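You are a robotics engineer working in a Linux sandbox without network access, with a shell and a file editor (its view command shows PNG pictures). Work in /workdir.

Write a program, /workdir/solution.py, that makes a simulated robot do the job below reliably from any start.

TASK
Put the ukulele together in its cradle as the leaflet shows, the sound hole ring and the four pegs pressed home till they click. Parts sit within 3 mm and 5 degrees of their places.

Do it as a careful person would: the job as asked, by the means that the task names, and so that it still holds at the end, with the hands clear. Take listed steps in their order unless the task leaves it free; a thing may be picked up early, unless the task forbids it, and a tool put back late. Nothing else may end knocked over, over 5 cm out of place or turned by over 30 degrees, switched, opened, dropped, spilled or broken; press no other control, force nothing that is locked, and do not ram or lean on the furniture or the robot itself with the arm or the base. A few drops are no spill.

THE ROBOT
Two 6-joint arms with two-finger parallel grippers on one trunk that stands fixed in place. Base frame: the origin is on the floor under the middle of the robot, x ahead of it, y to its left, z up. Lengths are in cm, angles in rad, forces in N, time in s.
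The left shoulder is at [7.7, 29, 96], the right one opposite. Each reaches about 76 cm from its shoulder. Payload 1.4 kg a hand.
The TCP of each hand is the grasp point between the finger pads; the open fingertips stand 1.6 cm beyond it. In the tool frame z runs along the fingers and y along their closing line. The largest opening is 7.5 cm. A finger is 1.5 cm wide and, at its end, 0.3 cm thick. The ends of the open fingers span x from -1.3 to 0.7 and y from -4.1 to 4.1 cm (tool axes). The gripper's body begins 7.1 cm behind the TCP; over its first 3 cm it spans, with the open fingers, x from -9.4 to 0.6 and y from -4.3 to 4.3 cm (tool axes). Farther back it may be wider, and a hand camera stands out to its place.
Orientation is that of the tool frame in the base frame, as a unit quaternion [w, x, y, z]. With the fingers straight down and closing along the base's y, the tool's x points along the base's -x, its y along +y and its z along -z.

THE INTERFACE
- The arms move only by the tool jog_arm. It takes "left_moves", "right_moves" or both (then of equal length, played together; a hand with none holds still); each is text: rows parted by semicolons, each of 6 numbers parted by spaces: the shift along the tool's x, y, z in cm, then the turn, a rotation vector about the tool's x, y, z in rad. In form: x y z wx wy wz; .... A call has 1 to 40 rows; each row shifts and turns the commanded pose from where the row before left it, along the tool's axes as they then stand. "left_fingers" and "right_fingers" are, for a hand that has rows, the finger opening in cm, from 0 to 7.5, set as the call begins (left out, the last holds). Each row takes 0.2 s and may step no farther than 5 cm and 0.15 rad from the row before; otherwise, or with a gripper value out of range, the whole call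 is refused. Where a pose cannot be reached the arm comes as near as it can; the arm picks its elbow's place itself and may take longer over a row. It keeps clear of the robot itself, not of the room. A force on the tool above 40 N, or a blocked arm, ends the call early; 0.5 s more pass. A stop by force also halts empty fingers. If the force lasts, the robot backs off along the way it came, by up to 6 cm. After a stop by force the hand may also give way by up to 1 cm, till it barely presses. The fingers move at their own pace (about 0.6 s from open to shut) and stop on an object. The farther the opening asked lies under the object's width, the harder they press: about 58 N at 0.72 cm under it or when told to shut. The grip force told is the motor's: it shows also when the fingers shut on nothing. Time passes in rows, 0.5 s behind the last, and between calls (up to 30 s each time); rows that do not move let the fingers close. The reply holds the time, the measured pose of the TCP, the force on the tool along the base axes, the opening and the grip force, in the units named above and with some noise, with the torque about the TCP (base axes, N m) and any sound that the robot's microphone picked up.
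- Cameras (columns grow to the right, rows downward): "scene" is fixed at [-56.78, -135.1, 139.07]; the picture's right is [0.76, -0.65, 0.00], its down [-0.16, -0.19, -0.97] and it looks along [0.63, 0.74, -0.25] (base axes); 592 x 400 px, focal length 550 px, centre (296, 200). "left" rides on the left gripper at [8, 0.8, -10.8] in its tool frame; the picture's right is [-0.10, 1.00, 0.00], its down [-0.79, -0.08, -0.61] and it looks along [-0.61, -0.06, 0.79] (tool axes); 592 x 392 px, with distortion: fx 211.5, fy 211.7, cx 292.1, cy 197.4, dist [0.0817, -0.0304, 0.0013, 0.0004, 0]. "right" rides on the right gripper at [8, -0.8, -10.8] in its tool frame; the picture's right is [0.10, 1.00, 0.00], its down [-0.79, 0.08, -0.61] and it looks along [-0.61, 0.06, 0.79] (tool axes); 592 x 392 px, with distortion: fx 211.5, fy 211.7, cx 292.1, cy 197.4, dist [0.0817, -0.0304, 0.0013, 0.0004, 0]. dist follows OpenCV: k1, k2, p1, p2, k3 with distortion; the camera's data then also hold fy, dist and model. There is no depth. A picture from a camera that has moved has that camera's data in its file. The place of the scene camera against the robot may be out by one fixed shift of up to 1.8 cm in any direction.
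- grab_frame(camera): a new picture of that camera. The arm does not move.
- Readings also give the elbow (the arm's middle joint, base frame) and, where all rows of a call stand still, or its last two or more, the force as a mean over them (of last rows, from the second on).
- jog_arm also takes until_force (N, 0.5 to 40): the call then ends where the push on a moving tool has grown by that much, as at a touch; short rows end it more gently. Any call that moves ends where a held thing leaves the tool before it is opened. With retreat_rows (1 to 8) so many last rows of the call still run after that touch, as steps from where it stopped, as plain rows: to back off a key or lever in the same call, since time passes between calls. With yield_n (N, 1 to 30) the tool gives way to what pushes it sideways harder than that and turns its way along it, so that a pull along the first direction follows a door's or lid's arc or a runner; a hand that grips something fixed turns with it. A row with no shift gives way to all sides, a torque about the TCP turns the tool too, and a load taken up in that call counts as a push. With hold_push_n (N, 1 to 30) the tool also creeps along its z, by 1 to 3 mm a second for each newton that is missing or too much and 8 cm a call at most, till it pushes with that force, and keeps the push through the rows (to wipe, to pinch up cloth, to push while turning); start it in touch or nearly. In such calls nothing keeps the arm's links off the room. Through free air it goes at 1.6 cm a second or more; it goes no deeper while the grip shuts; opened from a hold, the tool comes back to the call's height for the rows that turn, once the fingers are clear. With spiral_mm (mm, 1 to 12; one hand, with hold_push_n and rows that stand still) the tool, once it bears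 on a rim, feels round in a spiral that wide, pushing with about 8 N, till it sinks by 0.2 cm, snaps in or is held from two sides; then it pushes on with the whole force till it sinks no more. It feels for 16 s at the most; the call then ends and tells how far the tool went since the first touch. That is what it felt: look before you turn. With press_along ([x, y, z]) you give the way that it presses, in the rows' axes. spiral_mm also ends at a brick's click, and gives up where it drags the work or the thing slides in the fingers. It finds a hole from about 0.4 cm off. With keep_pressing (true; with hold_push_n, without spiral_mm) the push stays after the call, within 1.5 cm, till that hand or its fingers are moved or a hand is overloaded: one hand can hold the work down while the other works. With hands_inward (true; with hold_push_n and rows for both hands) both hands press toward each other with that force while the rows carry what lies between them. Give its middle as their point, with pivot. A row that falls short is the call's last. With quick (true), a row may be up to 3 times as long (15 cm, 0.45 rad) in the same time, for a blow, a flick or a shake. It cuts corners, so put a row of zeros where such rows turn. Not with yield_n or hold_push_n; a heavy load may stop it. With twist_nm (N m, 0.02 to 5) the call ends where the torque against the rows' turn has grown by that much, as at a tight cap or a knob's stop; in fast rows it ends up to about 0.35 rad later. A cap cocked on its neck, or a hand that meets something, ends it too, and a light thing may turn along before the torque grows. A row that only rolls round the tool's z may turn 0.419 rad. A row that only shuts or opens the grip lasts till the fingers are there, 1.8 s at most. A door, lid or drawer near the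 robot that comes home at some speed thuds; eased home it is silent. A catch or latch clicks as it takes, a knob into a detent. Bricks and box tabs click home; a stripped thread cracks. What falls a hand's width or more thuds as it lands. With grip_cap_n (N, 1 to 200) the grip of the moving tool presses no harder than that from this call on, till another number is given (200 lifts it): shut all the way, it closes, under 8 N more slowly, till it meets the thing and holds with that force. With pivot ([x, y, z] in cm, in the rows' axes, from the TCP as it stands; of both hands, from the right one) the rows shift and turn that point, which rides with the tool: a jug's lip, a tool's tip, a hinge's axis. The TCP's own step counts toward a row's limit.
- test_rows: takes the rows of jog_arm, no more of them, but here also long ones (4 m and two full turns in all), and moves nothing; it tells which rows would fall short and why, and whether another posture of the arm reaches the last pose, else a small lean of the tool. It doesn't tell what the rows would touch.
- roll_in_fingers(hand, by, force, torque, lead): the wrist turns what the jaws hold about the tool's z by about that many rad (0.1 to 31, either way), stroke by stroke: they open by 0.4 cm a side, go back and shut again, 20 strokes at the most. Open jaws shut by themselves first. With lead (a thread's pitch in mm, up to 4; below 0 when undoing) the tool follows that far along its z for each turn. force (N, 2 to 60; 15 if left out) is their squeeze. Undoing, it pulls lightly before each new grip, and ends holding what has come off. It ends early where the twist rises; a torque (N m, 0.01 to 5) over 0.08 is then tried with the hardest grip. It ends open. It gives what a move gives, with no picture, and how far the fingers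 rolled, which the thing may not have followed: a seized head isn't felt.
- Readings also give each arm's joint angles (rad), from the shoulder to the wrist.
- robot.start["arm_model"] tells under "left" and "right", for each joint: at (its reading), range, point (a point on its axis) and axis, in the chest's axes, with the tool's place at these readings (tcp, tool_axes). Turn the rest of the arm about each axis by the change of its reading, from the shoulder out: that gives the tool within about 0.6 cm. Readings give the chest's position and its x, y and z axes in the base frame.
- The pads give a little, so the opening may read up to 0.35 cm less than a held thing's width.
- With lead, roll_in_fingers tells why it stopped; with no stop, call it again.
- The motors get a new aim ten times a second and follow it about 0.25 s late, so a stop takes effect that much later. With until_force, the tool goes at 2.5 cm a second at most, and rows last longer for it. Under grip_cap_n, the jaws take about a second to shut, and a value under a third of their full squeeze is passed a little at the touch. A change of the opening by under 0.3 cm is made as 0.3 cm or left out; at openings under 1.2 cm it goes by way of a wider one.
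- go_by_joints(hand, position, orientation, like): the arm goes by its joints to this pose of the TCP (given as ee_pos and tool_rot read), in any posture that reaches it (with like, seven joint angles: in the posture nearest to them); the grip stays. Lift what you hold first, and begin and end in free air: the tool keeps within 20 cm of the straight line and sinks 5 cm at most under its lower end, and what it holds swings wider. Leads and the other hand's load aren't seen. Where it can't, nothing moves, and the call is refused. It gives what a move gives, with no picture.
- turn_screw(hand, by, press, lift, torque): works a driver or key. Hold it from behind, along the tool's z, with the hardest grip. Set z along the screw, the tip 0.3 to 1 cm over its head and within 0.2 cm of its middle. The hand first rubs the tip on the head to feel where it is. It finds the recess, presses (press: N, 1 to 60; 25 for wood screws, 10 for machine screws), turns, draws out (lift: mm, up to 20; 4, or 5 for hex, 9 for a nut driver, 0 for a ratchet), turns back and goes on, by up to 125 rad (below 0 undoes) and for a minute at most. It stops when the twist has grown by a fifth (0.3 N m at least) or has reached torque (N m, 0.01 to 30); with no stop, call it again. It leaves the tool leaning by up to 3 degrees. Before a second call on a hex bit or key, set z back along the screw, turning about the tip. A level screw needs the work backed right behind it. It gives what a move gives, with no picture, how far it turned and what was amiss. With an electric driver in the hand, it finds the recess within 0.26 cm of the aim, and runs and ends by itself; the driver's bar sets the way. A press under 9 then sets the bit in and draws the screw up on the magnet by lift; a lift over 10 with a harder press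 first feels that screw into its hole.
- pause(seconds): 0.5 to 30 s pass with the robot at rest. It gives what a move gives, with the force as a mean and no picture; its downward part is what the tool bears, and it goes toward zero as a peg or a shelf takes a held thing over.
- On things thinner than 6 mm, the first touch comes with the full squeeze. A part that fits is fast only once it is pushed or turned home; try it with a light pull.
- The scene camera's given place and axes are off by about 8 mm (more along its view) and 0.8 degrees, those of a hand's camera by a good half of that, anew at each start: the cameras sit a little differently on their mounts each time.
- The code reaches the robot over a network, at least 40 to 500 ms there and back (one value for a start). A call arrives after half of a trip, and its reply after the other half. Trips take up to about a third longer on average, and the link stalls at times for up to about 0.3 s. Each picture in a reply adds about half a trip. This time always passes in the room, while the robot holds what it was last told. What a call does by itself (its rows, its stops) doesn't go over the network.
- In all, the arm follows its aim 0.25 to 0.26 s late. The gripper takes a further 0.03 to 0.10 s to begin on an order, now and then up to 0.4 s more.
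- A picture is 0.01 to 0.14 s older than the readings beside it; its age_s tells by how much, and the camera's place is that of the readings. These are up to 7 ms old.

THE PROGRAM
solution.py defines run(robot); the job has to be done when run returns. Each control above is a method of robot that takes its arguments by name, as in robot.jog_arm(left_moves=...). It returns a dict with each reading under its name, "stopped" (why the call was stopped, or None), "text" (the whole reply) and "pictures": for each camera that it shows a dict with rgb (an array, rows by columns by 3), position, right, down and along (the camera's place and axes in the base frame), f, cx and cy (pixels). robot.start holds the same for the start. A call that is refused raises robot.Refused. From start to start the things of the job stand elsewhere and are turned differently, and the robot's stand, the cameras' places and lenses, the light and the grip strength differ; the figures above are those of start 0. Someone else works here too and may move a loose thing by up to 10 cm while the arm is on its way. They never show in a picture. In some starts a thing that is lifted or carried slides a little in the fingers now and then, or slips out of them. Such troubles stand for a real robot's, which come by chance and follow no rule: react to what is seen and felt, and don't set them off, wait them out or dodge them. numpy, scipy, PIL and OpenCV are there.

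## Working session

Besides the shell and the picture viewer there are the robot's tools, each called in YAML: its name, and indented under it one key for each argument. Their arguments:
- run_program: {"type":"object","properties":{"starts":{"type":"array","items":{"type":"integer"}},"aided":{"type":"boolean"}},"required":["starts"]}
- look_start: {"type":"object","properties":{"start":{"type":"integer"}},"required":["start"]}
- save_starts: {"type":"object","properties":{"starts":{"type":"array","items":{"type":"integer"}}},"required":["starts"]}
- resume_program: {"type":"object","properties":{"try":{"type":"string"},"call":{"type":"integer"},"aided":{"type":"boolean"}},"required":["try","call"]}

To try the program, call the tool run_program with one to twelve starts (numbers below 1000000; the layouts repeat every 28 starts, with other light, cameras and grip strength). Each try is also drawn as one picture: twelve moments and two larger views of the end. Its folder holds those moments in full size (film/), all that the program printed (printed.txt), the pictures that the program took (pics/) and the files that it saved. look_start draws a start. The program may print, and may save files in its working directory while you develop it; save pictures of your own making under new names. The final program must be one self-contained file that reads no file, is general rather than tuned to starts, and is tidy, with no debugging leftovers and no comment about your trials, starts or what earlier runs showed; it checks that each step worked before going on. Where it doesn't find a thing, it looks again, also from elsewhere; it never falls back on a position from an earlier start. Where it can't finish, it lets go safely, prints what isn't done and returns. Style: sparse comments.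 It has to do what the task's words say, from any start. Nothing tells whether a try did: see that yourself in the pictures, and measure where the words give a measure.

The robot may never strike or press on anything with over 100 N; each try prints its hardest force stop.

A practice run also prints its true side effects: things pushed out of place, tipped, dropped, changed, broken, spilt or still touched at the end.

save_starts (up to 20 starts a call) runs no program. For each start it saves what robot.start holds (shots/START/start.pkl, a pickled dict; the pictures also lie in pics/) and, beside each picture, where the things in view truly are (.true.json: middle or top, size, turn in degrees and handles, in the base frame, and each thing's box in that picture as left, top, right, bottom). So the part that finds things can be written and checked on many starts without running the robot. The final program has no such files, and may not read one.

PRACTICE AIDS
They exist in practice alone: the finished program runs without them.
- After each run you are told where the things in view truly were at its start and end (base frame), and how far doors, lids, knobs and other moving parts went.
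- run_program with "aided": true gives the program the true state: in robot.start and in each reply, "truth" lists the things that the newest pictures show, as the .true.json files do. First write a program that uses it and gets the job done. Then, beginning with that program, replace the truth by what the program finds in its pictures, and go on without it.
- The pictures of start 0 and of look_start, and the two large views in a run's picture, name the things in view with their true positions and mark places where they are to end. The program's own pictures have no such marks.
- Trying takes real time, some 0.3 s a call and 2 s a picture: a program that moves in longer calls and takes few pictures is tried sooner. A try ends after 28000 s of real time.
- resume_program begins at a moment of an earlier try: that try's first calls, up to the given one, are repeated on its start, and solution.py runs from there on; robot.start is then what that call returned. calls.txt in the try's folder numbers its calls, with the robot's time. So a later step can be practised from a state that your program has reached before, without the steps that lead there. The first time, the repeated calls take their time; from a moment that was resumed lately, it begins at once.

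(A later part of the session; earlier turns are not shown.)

```bash
cd /workdir/dev; cat src/i_hands.py
```

```text
# ---------------------------------------------------------------- handling

# Where a part is pressed on, how far the fingers are open for that, and the force.
PRESSES = dict(neck=((0, .7, 0), .6, 12), fretboard=((0, -7, .56), 2, 5), nut=((0, 0, 1.1), 1.5, 3), ring=((0, 0, .32), 4.35, 18),
               bridge=((0, .6, .9), 2, 6), saddle=((0, 0, 1.1), 1.5, 3))
# Places across a peg hole to try.
POKES = ((0, 0), (0, .18), (0, -.18), (.2, .05), (-.2, .05), (.15, .32), (-.15, .32), (.2, -.25), (-.2, -.25))
THREADED, BINDING = 3.55, 3.12  # how far from home a peg is where it stays in its hole, and where it needs force
LIGHT, FIRMER = .35, .6  # loads for feeling, as the cm by which they would bend the arm
DIPS = dict(ring=8 * DEG, saddle=5 * DEG)
DEEP = 2.6  # a neck that is no farther from home than this would lift the body with it


class Fit:
    """A held part on its way into a seat."""

    def __init__(self, arm, seat, turn):
        self.arm, self.part, self.seat, self.turn = arm, arm.held, seat, turn
        self.tilt, self.pivot = 0 * Z, seat.probes.mean(0)

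    @property
    def probes(self):
        return apply(self.part.T, self.seat.probes)

    def goal(self, short=0., off=0 * Z, twist=0.):
        """The tool's pose with the part so far short of its place, beside it, tilted and twisted."""
        twisted = turned_about(self.pivot, rot(self.tilt + twist * Z))
        return moved(self.seat.T @ twisted @ self.turn @ inv(self.part.T), off - short * self.seat.way)

    def left(self):
        return self.arm.short_of(self.goal(), self.probes, self.seat.way)

    def off(self):
        return (apply(self.arm.T, self.probes) - apply(self.goal(self.left()), self.probes)).mean(0)

    def hover(self, clearance, off=0 * Z, tolerance=.04, tries=8):
        self.arm.settle(self.goal(self.seat.entry + clearance, off), self.probes, self.seat.way, tolerance, tries)

    def advance(self, short, off, twist=0., **options):
        return self.arm.advance(self.goal(short, off, twist), self.probes, self.seat.way, **options)

    def touch_down(self, height, off):
        """Lowers the part lightly onto what lies about so high over its place."""
        self.hover(.4 + 2 * norm(self.tilt), off, .06)
        self.advance(height + .25 + 2 * norm(self.tilt), off, stride=.2, patience=1.)
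        self.advance(-.3, off, stride=.2, patience=.4, most=.6)
        self.bear()
        return self.left()

    def bear(self, depth=LIGHT):
        self.arm.bear(self.probes.mean(0), depth)

    def wipe(self, way, beyond, most, until=lambda: False, off=0 * Z, steer=.7):
        """Slides the part over what it bears on, till it is caught or so far beyond its place."""
        return self.arm.wipe(self.goal(0, off + beyond * way), self.probes.mean(0), way, LIGHT, most, steer, until)

    def within_reach(self, tilt):
        """As much of a tilt as the arm can give the part."""
        tilted = copy.copy(self)
        for tilted.tilt in (tilt, .7 * tilt, .4 * tilt, 0 * tilt):
            if leeway(self.arm.joints(np.array([tilted.goal(), tilted.goal(self.seat.entry + .7)]))).min() > -.02:
                break
        return tilted.tilt

    def tip(self, tilt):
        """Changes the part's tilt while it bears on its seat."""
        before, turn, self.tilt = self.goal(), norm(tilt - self.tilt), tilt
        self.bear()
        if turn:
            self.arm.follow([before @ step(share * gap(before, self.goal())) for share in np.linspace(0, 1, 2 + int(turn / .025))])
            self.bear()

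    def twist(self, stride, count, until=lambda: False):
        """Turns the part to and fro, by so many strides of so many degrees, under the load that it bears."""
        stops = stride * DEG * np.r_[0:count, count:-count:-1, -count:1]
        for a, b in zip(stops, stops[1:]):
            if until():
                return
            self.arm.follow([self.goal(twist=angle) for angle in np.linspace(a, b, 4)])
            log('  twist', b / DEG, self.left(), self.off(), truth(self.part)) #DEV

    def back_out(self, clearance):
        self.arm.relax()
        self.arm.line(moved(self.arm.T, (self.left() - self.seat.entry - clearance) * self.seat.way), .5)


class Hands(Scene):
    """The moves that touch things."""

    def take_hold(self, arm, T, width, name, on_floor=False):
        way = T[:3, 2]
        arm.exit = -3.5 * way
        arm.settle(backed(T, 1.6), FINGERTIPS, way, .08)
        if arm.advance(T, FINGERTIPS, way, stride=.45) and arm.short_of(T, FINGERTIPS, way) > .3:
            raise Trouble('the fingers met something beside the %s' % name)
        arm.relax()
        arm.settle(T, FINGERTIPS, 0 * way, .08, 10)
        if on_floor:
            arm.advance(T, FINGERTIPS, -Z, .4, .15, patience=.5)
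        arm.grip(0)
        log('gripped', name, width, arm.opening, gap(T, arm.T) * (1, 1, 1, 57, 57, 57)) #DEV
        arm.relax()
        return width - .5 < arm.opening < width + .3

    def pick(self, arm, part, grasp, hole=None):
        grasps = GRASPS[part.name]
        G, span, planned = grasps.approach[grasp], grasps.span[grasp], part.T @ grasps.approach[grasp]
        self.travel(arm, backed(planned, HOVER), opening_for(span, GAP + .4))
        part.loosen(.3, 3)
        view = self.look(arm, part)
        if part.name == 'bridge':
            self.face(part, view)
        if part.name == 'ring':
            part.T = min((part.T @ turn for turn in SYMMETRIES['ring']), key=lambda T: norm(gap(planned, T @ G)[3:]))
        change = gap(planned, part.T @ G)
        if norm(change[:3]) > 1.2 or norm(change[3:]) > 10 * DEG:
            raise Trouble('the %s lies otherwise than planned' % part.name)
        part.tried.append((arm, grasp))
        arm.line(backed(part.T @ G, 2), opening=opening_for(span))
        self.look(arm, part, *[self.neck] * bool(hole))
        if hole:
            part.T = hole.hanging(part)
        if not self.take_hold(arm, part.T @ G, grasps.width[grasp], part.name, grasps.up[grasp, 2] == 0):
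            self.lose(part)
            raise Trouble('the %s was missed' % part.name)
        tip = pose(FINGERTIPS[0])
        slip = gap(tip, inv(arm.T) @ part.T @ G @ tip) * (1, 0, 1, 0, 1, 0)
        part.T, part.riding, part.flat, arm.held = tip @ step(slip) @ inv(grasps.T[grasp] @ tip), True, False, part
        part.cov, part.not_at, part.handled, arm.exit = part.doubt(.04, 1.5), [], True, 3 * Z

    def lift(self, arm):
        arm.retreat(moved(arm.T, 2.8 * Z), .8)
        arm.exit = None
        self.look(arm, arm.held)

    def leave(self, arm):
        """Opens the fingers a little and draws them back."""
        arm.relax()
        T, part, arm.exit = arm.T, arm.held, -3.5 * arm.T[:3, 2]
        arm.grip(min(arm.opening + 1, 7.5))
        if part:
            part.T, part.riding, part.flat, arm.held = T @ part.T, False, False, None
            part.cov = part.doubt(.12, 2.5)
        arm.retreat(backed(arm.T, 2), .6)
        arm.retreat(moved(backed(arm.T, 2), Z), 1.5, max(arm.opening, 4))
        arm.exit = None

    def put_down(self, arm, spot):
        part = arm.held
        self.travel(arm, moved(spot @ inv(part.T), 2 * Z))
        if part.found:
            self.look(arm, part)
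        arm.exit = 3 * Z
        arm.advance(spot @ inv(part.T), FINGERTIPS, -Z, .2, .35, patience=.6)
        if arm.short_of(spot @ inv(part.T), FINGERTIPS, -Z) > 1.2:
            raise Trouble('the %s cannot be put down there' % part.name)
        self.leave(arm)
        if part.name == 'peg' and lies_on_side(part):
            self.lose(part)
            self.find(part)
            return
        if part.name != 'peg':
            middle, yaw = apply(spot, part.middle), rotvec(part.T[:3, :3] @ spot[:3, :3].T)[2]
            part.T = moved(turned_about(middle, rot(yaw * Z)) @ spot, (part.place - middle) * (1, 1, 0))
            part.flat, part.cov = part.name != 'neck', part.doubt((.15, .15, .03), (.3, .3, 2.5))
        self.look(arm, part)

    def lay_aside(self, arm):
        space, part = self.space(), arm.held
        spots, cost = free_spots(part, space, laid(self.placed(arm)))
        tool = spots @ inv(part.T)
        if not len(cost):
            raise Trouble('there is no room for the %s' % part.name)
        cost = cost + strain(arm, [tool, backed(tool, 4)]).clip(0, 10) + 50 * (leeway(arm.joints(tool)) < 0)
        cost += CRAMPED[space.room(arm, moved(tool, .3 * Z), min(arm.opening + 1, 7.5))].clip(0, 30)
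        cost += .03 * norm(tool[:, :3, 3] - arm.T[:3, 3]) + self.random.uniform(0, 1, len(cost))
        self.put_down(arm, spots[cost.argmin()])

    def insert(self, fit):
        """Brings the held part over its seat and feels it in."""
        arm, part, seat = fit.arm, fit.part, fit.seat
        feel = dict(neck=self.sink_neck, fretboard=self.pin_fretboard, nut=self.slide_nut).get(part.name, self.wipe_in)
        for attempt in range(4):
            if not attempt or part.name == 'fretboard':
                self.travel(arm, fit.goal(seat.entry + 1.5, -5.5 * X * (part.name == 'fretboard')))
                self.look(arm, part, *[self.neck] * (seat.carrier is self.neck))
            if part.name == 'fretboard':
                arm.line(fit.goal(seat.entry + 1.2))
            arm.line(fit.goal(seat.entry + .45))
            fit.hover(.45, tolerance=.1, tries=4)
            self.look(arm, part, *[self.neck] * (part.name == 'nut'))
            arm.exit = (seat.entry + 1) * Z
            done = feel(fit, np.cross(self.random.normal(0, .025 * min(attempt, 4), 3), Z))
            log('insert', part.name, attempt, done, fit.left(), fit.off(), truth(part)) #DEV
            if done:
                return
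            fit.back_out(.35)
        raise Trouble('the %s does not go in' % part.name)

    def sink_neck(self, fit, off):
        """Tips the neck so that one corner of its dovetail dips into the socket, and wipes that corner into its place.
        There the heel may still bear on the rim, so it is drawn back a little."""
        arm, seat, side = fit.arm, fit.seat, self.random.choice((-1, 1))
        corner, entered = unit(side * X + Y), lambda: fit.left() < seat.entry - .6
        fit.tilt = np.array([-2.5, 3 * side, 0]) * DEG
        fit.touch_down(seat.entry, off - .35 * corner)
        for way, beyond, most in (corner, .45, 1.), (-Y, .35, .6):
            fit.wipe(way, beyond, most, entered, steer=0)
            fit.bear(FIRMER)
        fit.twist(1.5, 2, entered)
        for pitch in (-.7, -3, 1.3, -5, -.7):
            if entered() and fit.left() > .15:
                fit.tilt = pitch * DEG * X
                arm.relax()
                arm.line(fit.goal(fit.left(), fit.off()))
                arm.press(fit.goal(), apply(fit.part.T, seat.probes.mean(0) + 2 * Z), seat.way, 3, sway=1.3 * DEG)
        fit.tilt = 0 * Z
        arm.relax()
        return fit.left() < DEEP

    def pin_fretboard(self, fit, off):
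        """Dips the narrow end and wipes it along the neck till its hole takes the pin; then swings the wide end onto the other."""
        across, along = fit.seat.T[:3, :2].T
        fit.pivot, fit.tilt = fit.seat.probes[1], 1.5 * DEG * X
        rim = fit.touch_down(fit.seat.entry, off - .5 * along)
        sunk = lambda depth: fit.left() < rim - depth
        for side, aside in (1, 0), (-1, .1), (1, -.1):
            caught = fit.wipe(side * along, .5, .7, lambda: sunk(.2), off + aside * across)
            log('caught', caught, rim, fit.left(), fit.off(), truth(fit.part)) #DEV
            if caught or sunk(.2):
                break
        fit.bear(FIRMER)
        fit.twist(.6, 3, lambda: sunk(.42))
        fit.tip(0 * Z)
        log('wipe', rim, fit.left(), fit.off(), truth(fit.part)) #DEV
        return fit.left() < min(rim, fit.seat.entry) - .28

    def wipe_in(self, fit, off):
        """Sets the part down beside its seat, which tells the rim's height, and wipes it to and fro till it drops.
        One that goes into a hollow dips its leading edge."""
        kind, entry = fit.seat.kind, fit.seat.entry
        ahead = fit.seat.T[:3, 0] if kind == 'saddle' else unit(fit.arm.T[:3, 0] * (-1, -1, 0))
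        dip = lambda way: fit.within_reach(DIPS.get(kind, 0) * np.cross(Z, way))
        ahead = max(ahead, -ahead, key=lambda way: norm(dip(way)).round(3))
        fit.tilt, across = dip(ahead), np.cross(Z, ahead)
        rim = fit.touch_down(entry, off - .55 * ahead)
        dropped = lambda: fit.left() < min(entry if kind in DIPS else rim, entry) - .26
        for k, (side, aside) in enumerate(((1, 0), (-1, .09), (1, -.09))):
            if k:
                fit.tip(dip(side * ahead))
            caught = fit.wipe(side * ahead, .52, 1., dropped, off + aside * across, .7 * (kind != 'ring'))
            log('caught', caught, fit.left(), fit.off(), truth(fit.part)) #DEV
            if caught or dropped():
                fit.tip(0 * Z)
                fit.bear(FIRMER)
                fit.twist(1.5, 3, dropped)
            log('wipe', k, caught, rim, fit.left(), fit.off(), truth(fit.part)) #DEV
            if dropped() or caught and k:
                break
        fit.tilt = 0 * Z
        return dropped()

    def slide_nut(self, fit, off):
        """Wipes the nut over the head to the fretboard's end, and back if need be. It leans, so that its rear edge catches in the groove."""
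        arm, way = fit.arm, fit.seat.T[:3, 1]
        fit.tilt = NUT_TILT
        fit.touch_down(.2, -.45 * way)
        fit.wipe(way, .35, 1.)
        log('against', fit.left(), fit.off(), truth(fit.part)) #DEV
        fit.bear()
        fit.twist(1.5, 1)
        fit.wipe(-way, .2, .5, lambda: fit.left() < .15)
        log('back', fit.left(), fit.off(), truth(fit.part)) #DEV
        arm.relax()
        fit.tilt = 0 * Z
        arm.settle(fit.goal(np.clip(fit.left(), 0, .1), fit.off() * Y / 2), fit.probes, -Z, .15, 4)
        self.look(arm, fit.part, self.neck)
        return fit.left() < .4 and (abs(fit.off()[:2]) < (.6, .22)).all()

    def thread(self, fit):
        """Finds the hole with the peg's tip. Where the tip meets the head, that tells how far it is from the camera."""
        arm, part, seat = fit.arm, fit.part, fit.seat
        self.look(arm, part, self.neck)
        for y, z in POKES:
            fit.hover(1.5, tolerance=.1, tries=4)
            self.look(arm, part, self.neck)
            fit.hover(1.3, y * Y + z * Z, .07)
            arm.exit = -(seat.entry + 1) * seat.way
            fit.advance(seat.entry - 2.2, y * Y + z * Z, patience=.6, most=1.6)
            stopped = fit.left()
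            arm.relax()
            recoil = fit.left() - stopped
            self.look(arm, part, self.neck)
            log('insert peg', y, z, fit.left(), recoil, fit.off(), seat.misfit(self.placed(arm)), truth(part)) #DEV
            if fit.left() < THREADED and seat.holds(self.placed(arm)):
                return
            ray, short = unit(part.T[:3, 3] - arm.mount[:3, 3]), fit.left() - recoil - seat.entry
            if ray @ part.T[:3, 0] > .5 and abs(short) < .8:
                part.T = moved(part.T, (short - np.clip(short, -.25, .12)) * ray / (ray @ part.T[:3, 0]))
            fit.back_out(1.5)
        raise Trouble('the peg does not go in')

    def start_peg(self, fit, started):
        """Works the held peg in as far as it goes lightly; its tip circles in the hole to get past catches."""
        arm, part, seat = fit.arm, fit.part, fit.seat
        if not started:
            self.travel(arm, fit.goal(seat.entry + 2))
            self.thread(fit)
        arm.exit = None
        for sway in (1.5, 2.5, 3.5):
            if fit.left() < BINDING:
                return
            arm.line(fit.goal(fit.left(), fit.off() * Y))
            arm.press(fit.goal(1.8, fit.off() * Y), apply(part.T, -6.3 * X), seat.way, 2.6, 0, .5, sway * DEG)
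            arm.relax()
            self.look(arm, part, self.neck)
            log('wobble', sway, fit.left(), fit.off(), truth(part)) #DEV

    def plan_squeeze(self, part, seat, span):
        holds = list(itertools.product((1, -1), np.arange(-45, 46, 7.5), (0, .3, -.3)))
        span = min(span, 6.7)
        poses, space, options = np.array([seat.T @ vice(*hold, span, 0, span + .8) for hold in holds]), self.space(part), []
        for arm in self.arms:
            cost = strain(arm, [poses, backed(poses, 4)], [(space, poses, span + .8)])
            cost += [((abs(lean) - 20) / 30) ** 2 + 2 * abs(aside) for _, lean, aside in holds] + self.random.uniform(0, .3, len(holds))
            options.append((cost.min(), arm, holds[cost.argmin()]))
        cost, arm, hold = min(options, key=lambda option: option[0])
        log('SQUEEZE', cost, arm.name, np.array(hold), span) #DEV
        if np.isinf(cost):
            raise Trouble('the peg cannot be pressed home')
        return arm, hold

    def squeeze_peg(self, part, seat):
        """Presses a started peg home between the fingers: first one goes behind its button, then the other into the slot of the head."""
        measure = lambda: BUTTON_TO_SLOT - seat.misfit(part)[0]
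        arm, hold = self.plan_squeeze(part, seat, measure())
        tool, opening = lambda *sizes: seat.T @ vice(*hold, *sizes), min(measure() + .8, 7.5)
        self.travel(arm, backed(tool(measure(), .6, opening, 1.3), 2.5), opening)
        self.look(arm, part, self.neck)
        arm.line(backed(tool(measure(), .6, opening, 1.3), .7))
        self.look(arm, part, self.neck)
        log('SQUEEZE at', seat.misfit(part), truth(part)) #DEV
        span, tips = min(measure(), BUTTON_TO_SLOT + 2.96), np.outer((-1, 1), opening / 2 * Y) + FINGERTIPS
        free = (opening - span - .35) / 2
        arm.exit, arm.heard = -3.5 * arm.T[:3, 2], ''
        arm.settle(tool(measure(), .6, opening, 1.3), tips, 0 * Z, .2, 3)
        arm.settle(tool(span, free, opening, 1.2), tips, 0 * Z, .1, 6)
        for height in (.58, .72, .84):
            T = tool(span, free, opening, height)
            arm.settle(T, tips, 0 * Z, .08)
            log('  squeeze0', height, apply(arm.T, tips) - apply(T, tips), truth(part)) #DEV
            if arm.miss(T, tips, 0 * Z) > .3:
                raise Trouble('the finger does not go into the slot')
            arm.grip(span - .1)
            if arm.opening < 7.16:
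                break
            arm.grip(opening)  # the fingers had the peg by its two ends
        closed = lambda width: tool(width, 0, width + .13)
        self.close_in(arm, closed, span)
        seat.felt = arm.clicked()
        log('PEG', seat.felt, truth(part)) #DEV
        part.T = moved(part.T, np.clip(measure() - arm.opening - .1, 0, max(measure() - BUTTON_TO_SLOT, 0)) * seat.way)
        part.T = seat.hanging(part)
        self.leave(arm)
        return arm

    @staticmethod
    def close_in(arm, closed, width):
        """Shuts the fingers step by step till the peg clicks, while the one in the slot keeps its place; rocks where it sticks."""
        stuck = 0
        while not arm.clicked() and stuck < 4 and arm.opening > BUTTON_TO_SLOT - .5:
            before, onward = arm.opening, np.clip(arm.opening - .3, BUTTON_TO_SLOT, width)
            rocks = [turned_about(FINGERTIPS[0], rot(1.5 * DEG * rot(a * np.pi / 4 * Y) @ X)) for a in range(9 * (stuck > 0))]
            arm.follow([closed(width), *(closed(onward) @ rock for rock in rocks), closed(onward)], before - .5, 2)
            width, stuck = onward, stuck + 1 if arm.opening > before - .1 else 0
            log('  squeeze', arm.opening, arm.force, stuck, gap(closed(arm.opening), arm.T) * (1, 1, 1, 57, 57, 57), truth(Part('peg'))) #DEV

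    @staticmethod
    def placed(arm):
        part = copy.copy(arm.held)
        part.T = arm.T @ part.T
        return part

    def touch(self, place, opening):
        """Sets the fingertips of one of the arms on a place; returns the arm and its pose."""
        space, options = self.space(), []
        for arm in self.arms:
            turns = np.array([leaning(a * DEG, lean * DEG) for a in range(0, 360, 10) for lean in (8, 16, 24, 32, 40, 46, 52)])
            poses = np.array([pose(place() - R @ TIP, R) for R in turns])
            cost = strain(arm, [moved(poses, -1.5 * Z), moved(poses, 3 * Z)], [(space, moved(poses, .9 * Z), opening)])
            outward = unit((place() - shoulder(arm.side) - arm.errors[:3]) * (1, 1, 0))
            cost += 1.5 * (1 + turns[:, 2, 2]) + 2 * (1 + unit(turns[:, :, 0] * (1, 1, 0)) @ outward)
            options.append((cost.min() + .02 * norm(place() - arm.T[:3, 3]), arm, turns[cost.argmin()]))
        cost, arm, R = min(options, key=lambda option: option[0])
        if np.isinf(cost):
            raise Trouble('a place cannot be pressed on')
        log('touch', arm.name, cost, R[:, 2]) #DEV
        self.travel(arm, pose(place() + 2.2 * Z - R @ TIP, R), opening)
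        self.look(arm)
        T, arm.exit = pose(place() - R @ TIP, R), 3.5 * Z
        arm.settle(moved(T, .9 * Z), TIP[None], -Z, .08, 4)
        arm.advance(T, TIP[None], -Z, 3, .3, patience=.5)
        return arm, T

    def withdraw(self, arm, opening=None):
        arm.relax()
        if arm.exit is not None:
            shift, arm.exit = arm.exit, None
            arm.retreat(moved(arm.T, shift), opening=opening)

    def press_down(self, part, seat):
        spot, opening, limit = PRESSES[part.name]
        self.arms[0].heard = self.arms[1].heard = ''
        arm, T = self.touch(lambda: apply(part.T, spot), opening)
        flush = part is self.neck and (apply(arm.T, TIP) - apply(seat.T, spot))[2] < .2
        log('PRESSED', part.name, apply(arm.T, TIP) - apply(seat.T, spot), truth(part)) #DEV
        if not flush and not arm.clicked():
            arm.press(T, TIP, -Z, limit, 3)
        self.withdraw(arm, 5)
        seat.felt = arm.clicked() if seat.kind == 'ring' else flush
        return arm

    def pinch(self, parts, chosen, shift=(0, 0, 0), room=GAP):
        """Grips one of some fitted parts where it sits, by the easiest of the chosen grasps, shifted in the part's axes."""
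        grasps, options = GRASPS[parts[0].name], []
        for part, arm in itertools.product(parts, self.arms):
            cost = grasps.cost[chosen] + strain_lying(arm, grasps, chosen, part.T, self.space(part))
            options.append((cost.min(), arm, part, chosen[cost.argmin()]))
        cost, arm, part, k = min(options, key=lambda option: option[0])
        if np.isinf(cost):
            raise Trouble('the %s cannot be reached' % part.name)
        tool = lambda: part.T @ moved(grasps.T[k], shift)
        self.travel(arm, backed(tool(), 3), opening_for(grasps.width[k], room))
        self.look(arm, self.neck)
        if not self.take_hold(arm, tool(), grasps.width[k], part.name):
            raise Trouble('the %s was missed' % part.name)
        return arm, part

    def centre_nut(self, nut, seat):
        """Pinches the nut together with the neck, which makes their sides flush."""
        nut.move_to(seat.T)
        seat.carrier.riders.append(nut)
        try:
            arm, _ = self.pinch([nut], np.flatnonzero((GRASPS['nut'].up[:, 2] > .6) & (GRASPS['nut'].width > 3)), (0, .35, -.55), 1.9)
        finally:
            seat.carrier.riders.remove(nut)
        self.leave(arm)
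        return arm

    def haul(self, shifts):
        """Slides the board along x with both hands, each by its own shift. The world frame goes with the board."""
        space, holds = self.space(), {}
        for arm in self.arms:
            cost, *holds[arm] = plan_haul(arm, shifts, space)
            log('HAUL', arm.name, holds[arm][0], cost, apply(holds[arm][1], TIP), np.arccos(-holds[arm][1][2, 2]) / DEG) #DEV
            if np.isinf(cost):
                raise Trouble('the board cannot be held')
        for arm in self.arms:
            self.park(arm)
        for arm, (_, T, width) in holds.items():
            self.travel(arm, backed(T, 3), opening_for(width), alone=False)
            self.look(arm)
            if not self.take_hold(arm, T, width, 'board'):
                raise Trouble('the board was missed')
        ends = lambda: np.array([apply(arm.T, TIP) for arm in self.arms]) * (1, 1, 0)
        before, way = ends(), np.sign(sum(shifts)) * X
        left = {arm: shift * way[0] for arm, (shift, _, _) in holds.items()}
        pushes = {arm: arm.pushes(moved(arm.T, left[arm] * way), TIP, way, 1.2, rise=.4 * (way[0] < 0)) for arm in holds}
        try:
            for arm in self.arms * 40:
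                if left[arm] > max(0, left[arm.partner] - 2):
                    force, left[arm] = next(pushes[arm])
                    if force > 16:
                        break
        finally:
            for arm in self.arms:
                arm.relax()
            after = ends()
            turn = np.cross(unit(before[0] - before[1]), unit(after[0] - after[1]))
            self.rebase(pose(before.mean(0), rot(-turn)) @ pose(-after.mean(0)))
        for arm in self.arms:
            self.leave(arm)
        for arm in self.arms:
            self.look(arm)
            log('HAULED', self.table.T[:2, 3], rotvec(self.table.T[:3, :3])[2] / DEG, arm.errors[:3], truth(self.body)) #DEV

    def rebase(self, M):
        for arm in self.arms:
            arm.errors = arm.rebased(M)
            arm.unlearn()
        self.table.T, self.views = M @ self.table.T, []
        for part in self.standing():
            if part.floor() == TABLE_Z:
                part.T = M @ part.T
                part.loosen(.5, 2)
            elif part.points[:, 2].min() < -.4:
                self.lose(part)
```

```bash
cd /workdir/dev; cat src/a_base.py src/d_arm.py
```

```text
"""Assembles the ukulele kit.

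Lengths are in cm. The world frame is the work board's: its origin lies on the board under the
middle of the body, x points away from the robot, y to the body's tail, z up.
"""
import collections
import copy
import itertools

import cv2
import numpy as np
from scipy.spatial import ConvexHull, cKDTree
from scipy.spatial.transform import Rotation

DEG = np.pi / 180
X, Y, Z = np.eye(3)


def rot(vector):
    return Rotation.from_rotvec(vector).as_matrix()


def rotvec(matrix):
    return Rotation.from_matrix(matrix).as_rotvec()


def pose(place=(0, 0, 0), turn=None):
    T = np.eye(4)
    T[:3, 3] = place
    if turn is not None:
        T[:3, :3] = turn
    return T


def inv(T):
    return pose(-T[:3, :3].T @ T[:3, 3], T[:3, :3].T)


def step(d):
    return pose(d[:3], rot(d[3:]))


def gap(A, B):
    """The shift and turn, in A's axes, that lead from pose A to pose B."""
    D = inv(A) @ B
    return np.r_[D[:3, 3], rotvec(D[:3, :3])]


def apply(T, points):
    return np.asarray(points, float) @ T[:3, :3].T + T[:3, 3]


def backed(T, distance):
    return T @ pose(-distance * Z)


def moved(T, by):
    return pose(by) @ T


def turned_about(point, turn):
    return pose(point, turn) @ pose(np.negative(point))


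def norm(vectors):
    return np.linalg.norm(vectors, axis=-1)


def unit(vectors):
    return vectors / (norm(vectors)[..., None] + 1e-12)


def spread(shift, turn):
    """Covariance of a pose from deviations in cm and degrees."""
    return np.diag(np.r_[np.broadcast_to(shift, 3), np.broadcast_to(turn, 3) * DEG] ** 2)


LOG = open('log.txt', 'w') if __name__ != 'S' else None #DEV
def log(*a): #DEV
    if LOG: print(*[np.array2string(np.asarray(x), precision=2, suppress_small=True, max_line_width=200, floatmode='fixed') if isinstance(x, (float, np.ndarray, np.floating)) else x for x in a], file=LOG, flush=True) #DEV
# ---------------------------------------------------------------- arms

LINKS, ELBOW_SET, TOOL = np.array([26.39, 25.22, 7.38]), .2407, np.array([4.4, 0, 16.63])
LIMITS = np.array([(-2.583, 1.17), (-1.535, 2.059), (ELBOW_SET, 3.054), (-1.535, 1.535), (.035, 3.106), (-2.059, 2.059)])
STIFFNESS = np.array([8000, 8000, 8000, 1000, 1000, 1000])  # N cm per rad
FRICTION = np.array([5.5, 12, 4.5, 4, 4.5, 5]) / 1000  # rad by which a joint trails its command
PLAY = np.array([1.2, 1.5, 2, 4.5, 4.5, 3]) / 1000
SWIVEL, BACKLASH = np.eye(6)[0], .0027
SIDES = dict(left=1, right=-1)


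class Trouble(Exception):
    """A step went wrong; the job looks anew and tries again."""


def shoulder(side):
    return np.array([6, 30 * side, 95.98])


def forward(side, q):
    swivel, pitch = rot(-side * q[0] * Z), np.cumsum(q[1:4]) - (0, ELBOW_SET, 0)
    wrist = shoulder(side) + swivel @ (2 + LINKS @ np.sin(pitch), 0, LINKS @ np.cos(pitch))
    R = swivel @ rot(pitch[2] * Y) @ rot(-side * (q[4] - np.pi / 2) * X) @ rot(-side * q[5] * Z)
    return pose(wrist + R @ TOOL, R)


def backward(side, T):
    """Joint angles for one or many tool poses; the elbow is straight where a pose is too far."""
    R = T[..., :3, :3]
    x, y, z = np.moveaxis(T[..., :3, 3] - R @ TOOL - shoulder(side), -1, 0)
    swivel = np.arctan2(y, x)
    c, s = np.cos(swivel)[..., None], np.sin(swivel)[..., None]
    out, across = c * R[..., 0, :] + s * R[..., 1, :], c * R[..., 1, :] - s * R[..., 0, :]
    pitch = (np.arctan2(out[..., 2], R[..., 2, 2]) + np.pi / 2) % (2 * np.pi) - np.pi / 2
    r, z = np.hypot(x, y) - 2 - LINKS[2] * np.sin(pitch), z - LINKS[2] * np.cos(pitch)
    a, b = LINKS[:2]
    bend = np.arccos(np.clip((r * r + z * z - a * a - b * b) / (2 * a * b), -1, 1))
    lift = np.arctan2(r, z) - np.arctan2(b * np.sin(bend), a + b * np.cos(bend))
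    return np.stack([-side * swivel, lift, bend + ELBOW_SET, pitch - lift - bend - ELBOW_SET,
                     np.pi / 2 + side * np.arcsin(np.clip(across[..., 2], -1, 1)),
                     -side * np.arctan2(across[..., 0], across[..., 1])], -1)


def leeway(q):
    """How far, in rad, the nearest joint is from its limit; the elbow has to stay a little bent."""
    return np.minimum(q - LIMITS[:, 0] - (0, 0, .2, 0, 0, 0), LIMITS[:, 1] - q).min(-1)


def jacobian(function, x):
    T = function(x)
    return np.array([gap(T, function(x + 1e-5 * e)) for e in np.eye(len(x))]).T / 1e-5


def leaning(heading, lean):
    """The tool's turn with the camera behind the fingers, which lean forward from straight down."""
    return rot(heading * Z) @ rot(-lean * Y) @ np.diag([-1., 1, -1])


def camera_pose(picture):
    axes = Rotation.from_matrix(np.array([picture['right'], picture['down'], picture['along']]).T)
    return pose(picture['position'], axes.as_matrix())


def eased(count):
    return (1 - np.cos(np.arange(1, count + 1) * np.pi / count)) / 2


class Arm:
    """One arm. Its true pose is the read one plus errors that are learnt from every picture:
    the base's place, joint offsets, the tool's seat, the swivel's backlash and the joints' momentary play.

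    `aim` holds the joint angles that the present command would give in free air;
    `exit`, while the hand is at work, the shift that takes it clear.
    """

    def __init__(self, robot, name):
        self.robot, self.name, self.side = robot, name, SIDES[name]
        self.errors = np.r_[-59, -13, -74.9, np.zeros(19)]
        self.cov = np.diag(np.r_[10, 10, .6, .02, .02, .02, .07, .05, .05, [.1] * 3, [.008] * 3, .001, PLAY] ** 2)
        self.swivel = self.slack = 0
        self.read(robot.start)
        self.aim, self.lead, self.held, self.heard = self.q, np.zeros(6), None, ''
        self.exit, self.mismatches, self.partner = None, 0, None
        self.mount = inv(forward(self.side, self.q - BACKLASH * self.slack * SWIVEL)) @ camera_pose(robot.start['pictures'][name])

    def read(self, reply):
        self.opening = reply[self.name + '_opening']
        self.force = reply[self.name + '_finger_force'] #DEV
        q = np.delete(reply[self.name + '_joint angles'], 2)
        J = jacobian(lambda q: pose(forward(self.side, q)[:3, 3]), q)[:3]
        q += J.T @ np.linalg.solve(J @ J.T + 200 * np.eye(3), reply[self.name + '_ee_pos'] - forward(self.side, q)[:3, 3])
        self.slack = np.clip(self.slack - (q[0] - self.swivel) / max(BACKLASH + self.errors[15], .0005), -1, 1)
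        self.swivel, self.q = q[0], q + BACKLASH * self.slack * SWIVEL

    def offsets(self, errors):
        return errors[3:9] + errors[15] * self.slack * SWIVEL + errors[16:]

    def pose_at(self, q, errors=None):
        e = self.errors if errors is None else errors
        return moved(forward(self.side, q + self.offsets(e)) @ step(e[9:15]), e[:3])

    @property
    def T(self):
        return self.pose_at(self.q)

    def joints(self, T):
        T = T @ inv(step(self.errors[9:15]))
        T[..., :3, 3] -= self.errors[:3]
        q = backward(self.side, T)
        return np.where(q[..., 2:3] > ELBOW_SET, q - self.offsets(self.errors), q)

    def doubt(self):
        H = jacobian(lambda e: self.pose_at(self.q, e), self.errors)
        return H, H @ self.cov @ H.T

    def learn(self, T, cov):
        self.errors[16:] = 0
        H, before = self.doubt()
        before = before + spread(.003, .01)
        for _ in range(4):
            self.errors = self.errors + self.cov @ H.T @ np.linalg.solve(before, gap(self.T, T))
        after = self.cov - self.cov @ H.T @ np.linalg.solve(before + cov + spread(.05, .1), H @ self.cov)
        self.cov[:16, :16] = after[:16, :16]

    def rebased(self, M):
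        """The errors for a world frame whose points are M times the present ones."""
        errors, place = self.errors.copy(), shoulder(self.side) + self.errors[:3]
        errors[:3] += apply(M, place) - place
        errors[3] -= self.side * rotvec(M[:3, :3])[2]
        return errors

    def unlearn(self):
        self.cov[:4, :4] += np.diag([1.2, 1.2, .1, .025]) ** 2

    def steps(self, a, b):
        """Tool poses from joint angles a to b, each within one row of the last."""
        d = gap(forward(self.side, a), forward(self.side, b))
        if norm(d[:3]) < 4.5 and norm(d[3:]) < .14:
            return [forward(self.side, b)]
        return self.steps(a, (a + b) / 2) + self.steps((a + b) / 2, b)

    def send(self, commands, opening, rest):
        commands = np.clip(commands, LIMITS[:, 0] + .005, LIMITS[:, 1] - .005)
        poses = [forward(self.side, commands[0])] + [T for a, b in zip(commands, commands[1:]) for T in self.steps(a, b)]
        rows = [gap(A, B) for A, B in zip(poses, poses[1:])] + [np.zeros(6)] * rest
        fingers = {} if opening is None else {self.name + '_fingers': float(np.clip(opening, 0, 7.5))}
        for k in range(0, len(rows), 40):
            text = ';'.join(' '.join('%.5f' % n for n in row) for row in rows[k:k + 40])
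            reply = self.robot.jog_arm(**{self.name + '_moves': text}, **fingers)
            self.read(reply)
            self.heard += reply['text'].lower()
            [log('    !', l) for l in reply['text'].split('\n') if not l.strip().startswith(('left_', 'right_', 'time_s', 'chest', 'left joints allow', 'right joints allow', 'stops so far', 'head pan', 'truth'))] #DEV
            if reply['stopped'] or 'as far as the arm can' in reply['text']:
                for arm in (self, self.partner) if reply['stopped'] else (self,):
                    arm.read(reply)
                    arm.aim, arm.lead = arm.q, np.zeros(6)
                if "robot's body" in reply['text']:
                    self.exit = np.array([4, 2 * self.side, 1.])
                raise Trouble('the %s arm was stopped: %s' % (self.name, reply['stopped'] or 'out of reach'))

    def drive(self, path, opening=None, rest=1, loaded=False):
        """Follows joint angles, leading each joint by its friction."""
        start, commands = self.q, [self.aim + self.lead]
        for q in path:
            self.lead = np.clip(self.lead + 3 * (q - self.aim), -FRICTION, FRICTION)
            self.aim = q
            commands.append(q + self.lead)
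        self.send(commands, opening, rest)
        if not loaded:
            moved = ((self.q - start) * np.sign(self.lead) > .002) & (abs(self.lead) > .9 * FRICTION)
            self.lead = np.where(moved, self.lead, np.clip(self.lead + self.aim - self.q, -FRICTION, FRICTION))
            self.aim = self.q

    def swing(self, q, opening=None):
        d = gap(self.T, self.pose_at(q))
        count = 2 + int(max(norm(d[:3]) / 2.5, norm(d[3:]) / .085, abs(q - self.q).max() / .085))
        self.drive(self.aim + eased(count)[:, None] * (q - self.aim), opening, rest=2)

    def line(self, T, pace=1., opening=None, loaded=False):
        start = self.pose_at(self.aim)
        d = gap(start, T)
        count = 1 + int(max(norm(d[:3]) / pace, norm(d[3:]) / (.05 * pace)))
        path = self.joints(np.array([start @ step(share * d) for share in eased(count)]))
        if leeway(path[-1]) < -.15:
            raise Trouble('a pose is out of reach of the %s arm' % self.name)
        self.drive(path, opening, loaded=loaded)

    def retreat(self, T, pace=1., opening=None):
        """Goes to a pose, or as much nearer to the shoulder as the reach demands."""
        inward = unit((shoulder(self.side) + self.errors[:3] - T[:3, 3]) * (1, 1, 0))
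        options = np.array([moved(T, d * inward) for d in (0, .5, 1, 1.5, 2, 3, 4)])
        self.line(options[np.minimum(leeway(self.joints(options)), -.1).argmax()], pace, opening)

    def follow(self, poses, opening=None, rest=1):
        """Moves as from the first pose through the others, and keeps whatever load the tool bears."""
        q = self.joints(np.array(poses))
        self.drive(self.aim + q[1:] - q[0], opening, rest, loaded=True)

    def miss(self, T, points, way):
        """How far points of the tool are from where pose T wants them; less counts along the way."""
        off = apply(self.T, points) - apply(T, points)
        return max(norm(off - .7 * np.outer(off @ way, way)).max(), 4 * norm(gap(T, self.T)[3:]))

    def settle(self, T, points, way, tolerance, tries=8):
        for k in range(tries):
            log('  settle', k, self.miss(T, points, way)) #DEV
            if self.miss(T, points, way) < tolerance * (1 + k / tries):
                return
            self.line(T)

    def grip(self, opening):
        self.drive([], opening, rest=2, loaded=True)

    def short_of(self, T, points, way):
        return np.mean((apply(T, points) - apply(self.T, points)) @ way)

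    def advance(self, T, points, way, beyond=0., stride=.25, patience=.9, most=9.):
        """Goes along the way to pose T in small steps, steering sideways.

        Ends `beyond` past T, or where the tool has stood still while its command went on by `patience`, or trails
        it by `most`. Returns whether the tool was held back.
        """
        mark = commanded = self.short_of(T, points, way)
        stalled = 0
        while True:
            left = self.short_of(T, points, way)
            log('  adv', left, stalled, left - commanded, (apply(self.T, points) - apply(moved(T, -left * way), points)).mean(0), apply(self.T, points).mean(0), gap(T, self.T)[3:] / DEG, truth(self.held)) #DEV
            if left < mark - .12:
                mark, stalled = left, 0
            held_back = stalled > patience or left - commanded > most
            if left < .04 - beyond or held_back:
                return held_back
            onward = min(stride, max(left + beyond, .15))
            stalled, commanded = stalled + onward, commanded - onward
            here, ahead = self.joints(np.array([moved(T, -d * way) for d in (left, left - onward)]))
            self.drive([self.aim + ahead - here + .8 * (here - self.q)], loaded=True)

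    def bend(self, point, way, also=0 * Z):
        """How the soft joints bend under 1 N along the way (and `also`) at a point of the tool, and how far that gives."""
        J = jacobian(lambda q: pose(apply(self.pose_at(q), point)), self.q)[:3]
        return J.T @ (way + also) / STIFFNESS, way @ J @ (J.T @ way / STIFFNESS)

    def sag(self, point, way):
        return np.divide(*self.bend(point, way))

    def bear(self, point, depth):
        """Leaves a point of the tool no load but a downward one, which would sink it so deep in free air."""
        self.drive([self.q + depth * self.sag(point, -Z)], loaded=True)

    def wipe(self, T, point, way, depth, most, steer, until):
        """Slides a point of the tool along the way to pose T, bearing on whatever is below. Returns whether it was caught."""
        line = lambda left: self.joints(moved(T, -left * way - self.short_of(T, point, Z) * Z))
        left, lag, lowest = self.short_of(T, point, way), 0, np.inf
        offset = self.q - line(left)
        while left > .04 and lag < most and not until():
            offset, height = offset + steer * (line(left) - self.q), apply(self.T, point)[2]
            lowest = min(lowest, height)
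            load = lag * self.sag(point, way) + (depth + min(height - lowest, .2)) * self.sag(point, -Z)
            self.drive([line(left - .15) + offset + load], loaded=True)
            before, left = left, self.short_of(T, point, way)
            lag = max(lag + .15 - before + left, 0)
            log('  wip', left, lag, apply(self.T, point) - apply(moved(T, -left * way), point), apply(self.T, point), gap(T, self.T)[3:] / DEG, truth(self.held)) #DEV
        return lag > .45

    def pushes(self, T, point, way, stride, sway=0., rise=0.):
        """Pushes a point of the tool along the way toward pose T; yields after each step the force and the distance left.

        What the tool falls short of each step turns into force. The soft joints are commanded ahead by what
        that force bends them, so the push stays straight. `sway` rocks the tool about the point when it sticks,
        and `rise` is the share of the force that is added upward.
        """
        line = lambda left, tilt=0 * Z: moved(T, -left * way) @ turned_about(point, rot(T[:3, :3].T @ tilt))
        left, force = self.short_of(T, point[None], way), 0
        offset, side = self.q - self.joints(line(left)), unit(np.cross(way, (1, 1, 0)))
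        while True:
            bend, give = self.bend(point, way, rise * Z)
            tilts = [sway * rot(a * way) @ side for a in np.arange(9) * np.pi / 4 if sway and force > 1] + [0 * Z]
            self.drive(self.joints(np.array([line(left - stride, tilt) for tilt in tilts])) + offset + force * bend, loaded=True)
            before, left = left, self.short_of(T, point[None], way)
            force = max(force + (stride - before + left) / give, 0)
            log('  press', self.name[0], force, left, apply(self.T, point) - apply(line(left), point), T[:3, :3] @ gap(T, self.T)[3:] / DEG, truth(self.held)) #DEV
            yield force, left

    def press(self, T, point, way, limit, beyond=.3, stride=.4, sway=0.):
        """Pushes till the point is `beyond` pose T, meets `limit` N or clicks."""
        self.heard = ''
        for force, left in self.pushes(T, point, way, stride, sway):
            if force > limit or left < -beyond or self.clicked():
                return

    def clicked(self):
        return 'snap' in self.heard or 'click' in self.heard

    def relax(self):
        while abs(self.aim - self.q).max() > .04:
            self.drive(np.linspace(self.aim, self.q, 4)[1:], loaded=True)
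        self.drive([self.q])
TRUTH = {} #DEV
def truth(part): #DEV
    t = sorted([t for t in TRUTH.get('now', []) if part and t['name'].endswith(part.name)], key=lambda t: -(t['centre'][2] > 78) * 100 - abs(t['centre'][0] - next((n['centre'][0] for n in TRUTH['now'] if n['name'].endswith('neck')), 0)) if part.name == 'peg' else -t['centre'][2])[:1] + [t for t in TRUTH.get('now', []) if t['name'].endswith(TRUTH.get('also', ('?',)))] #DEV
    return ' '.join('T%s y%s t%s' % (t['centre'], t['yaw'], t['tilt']) for t in t) #DEV
```

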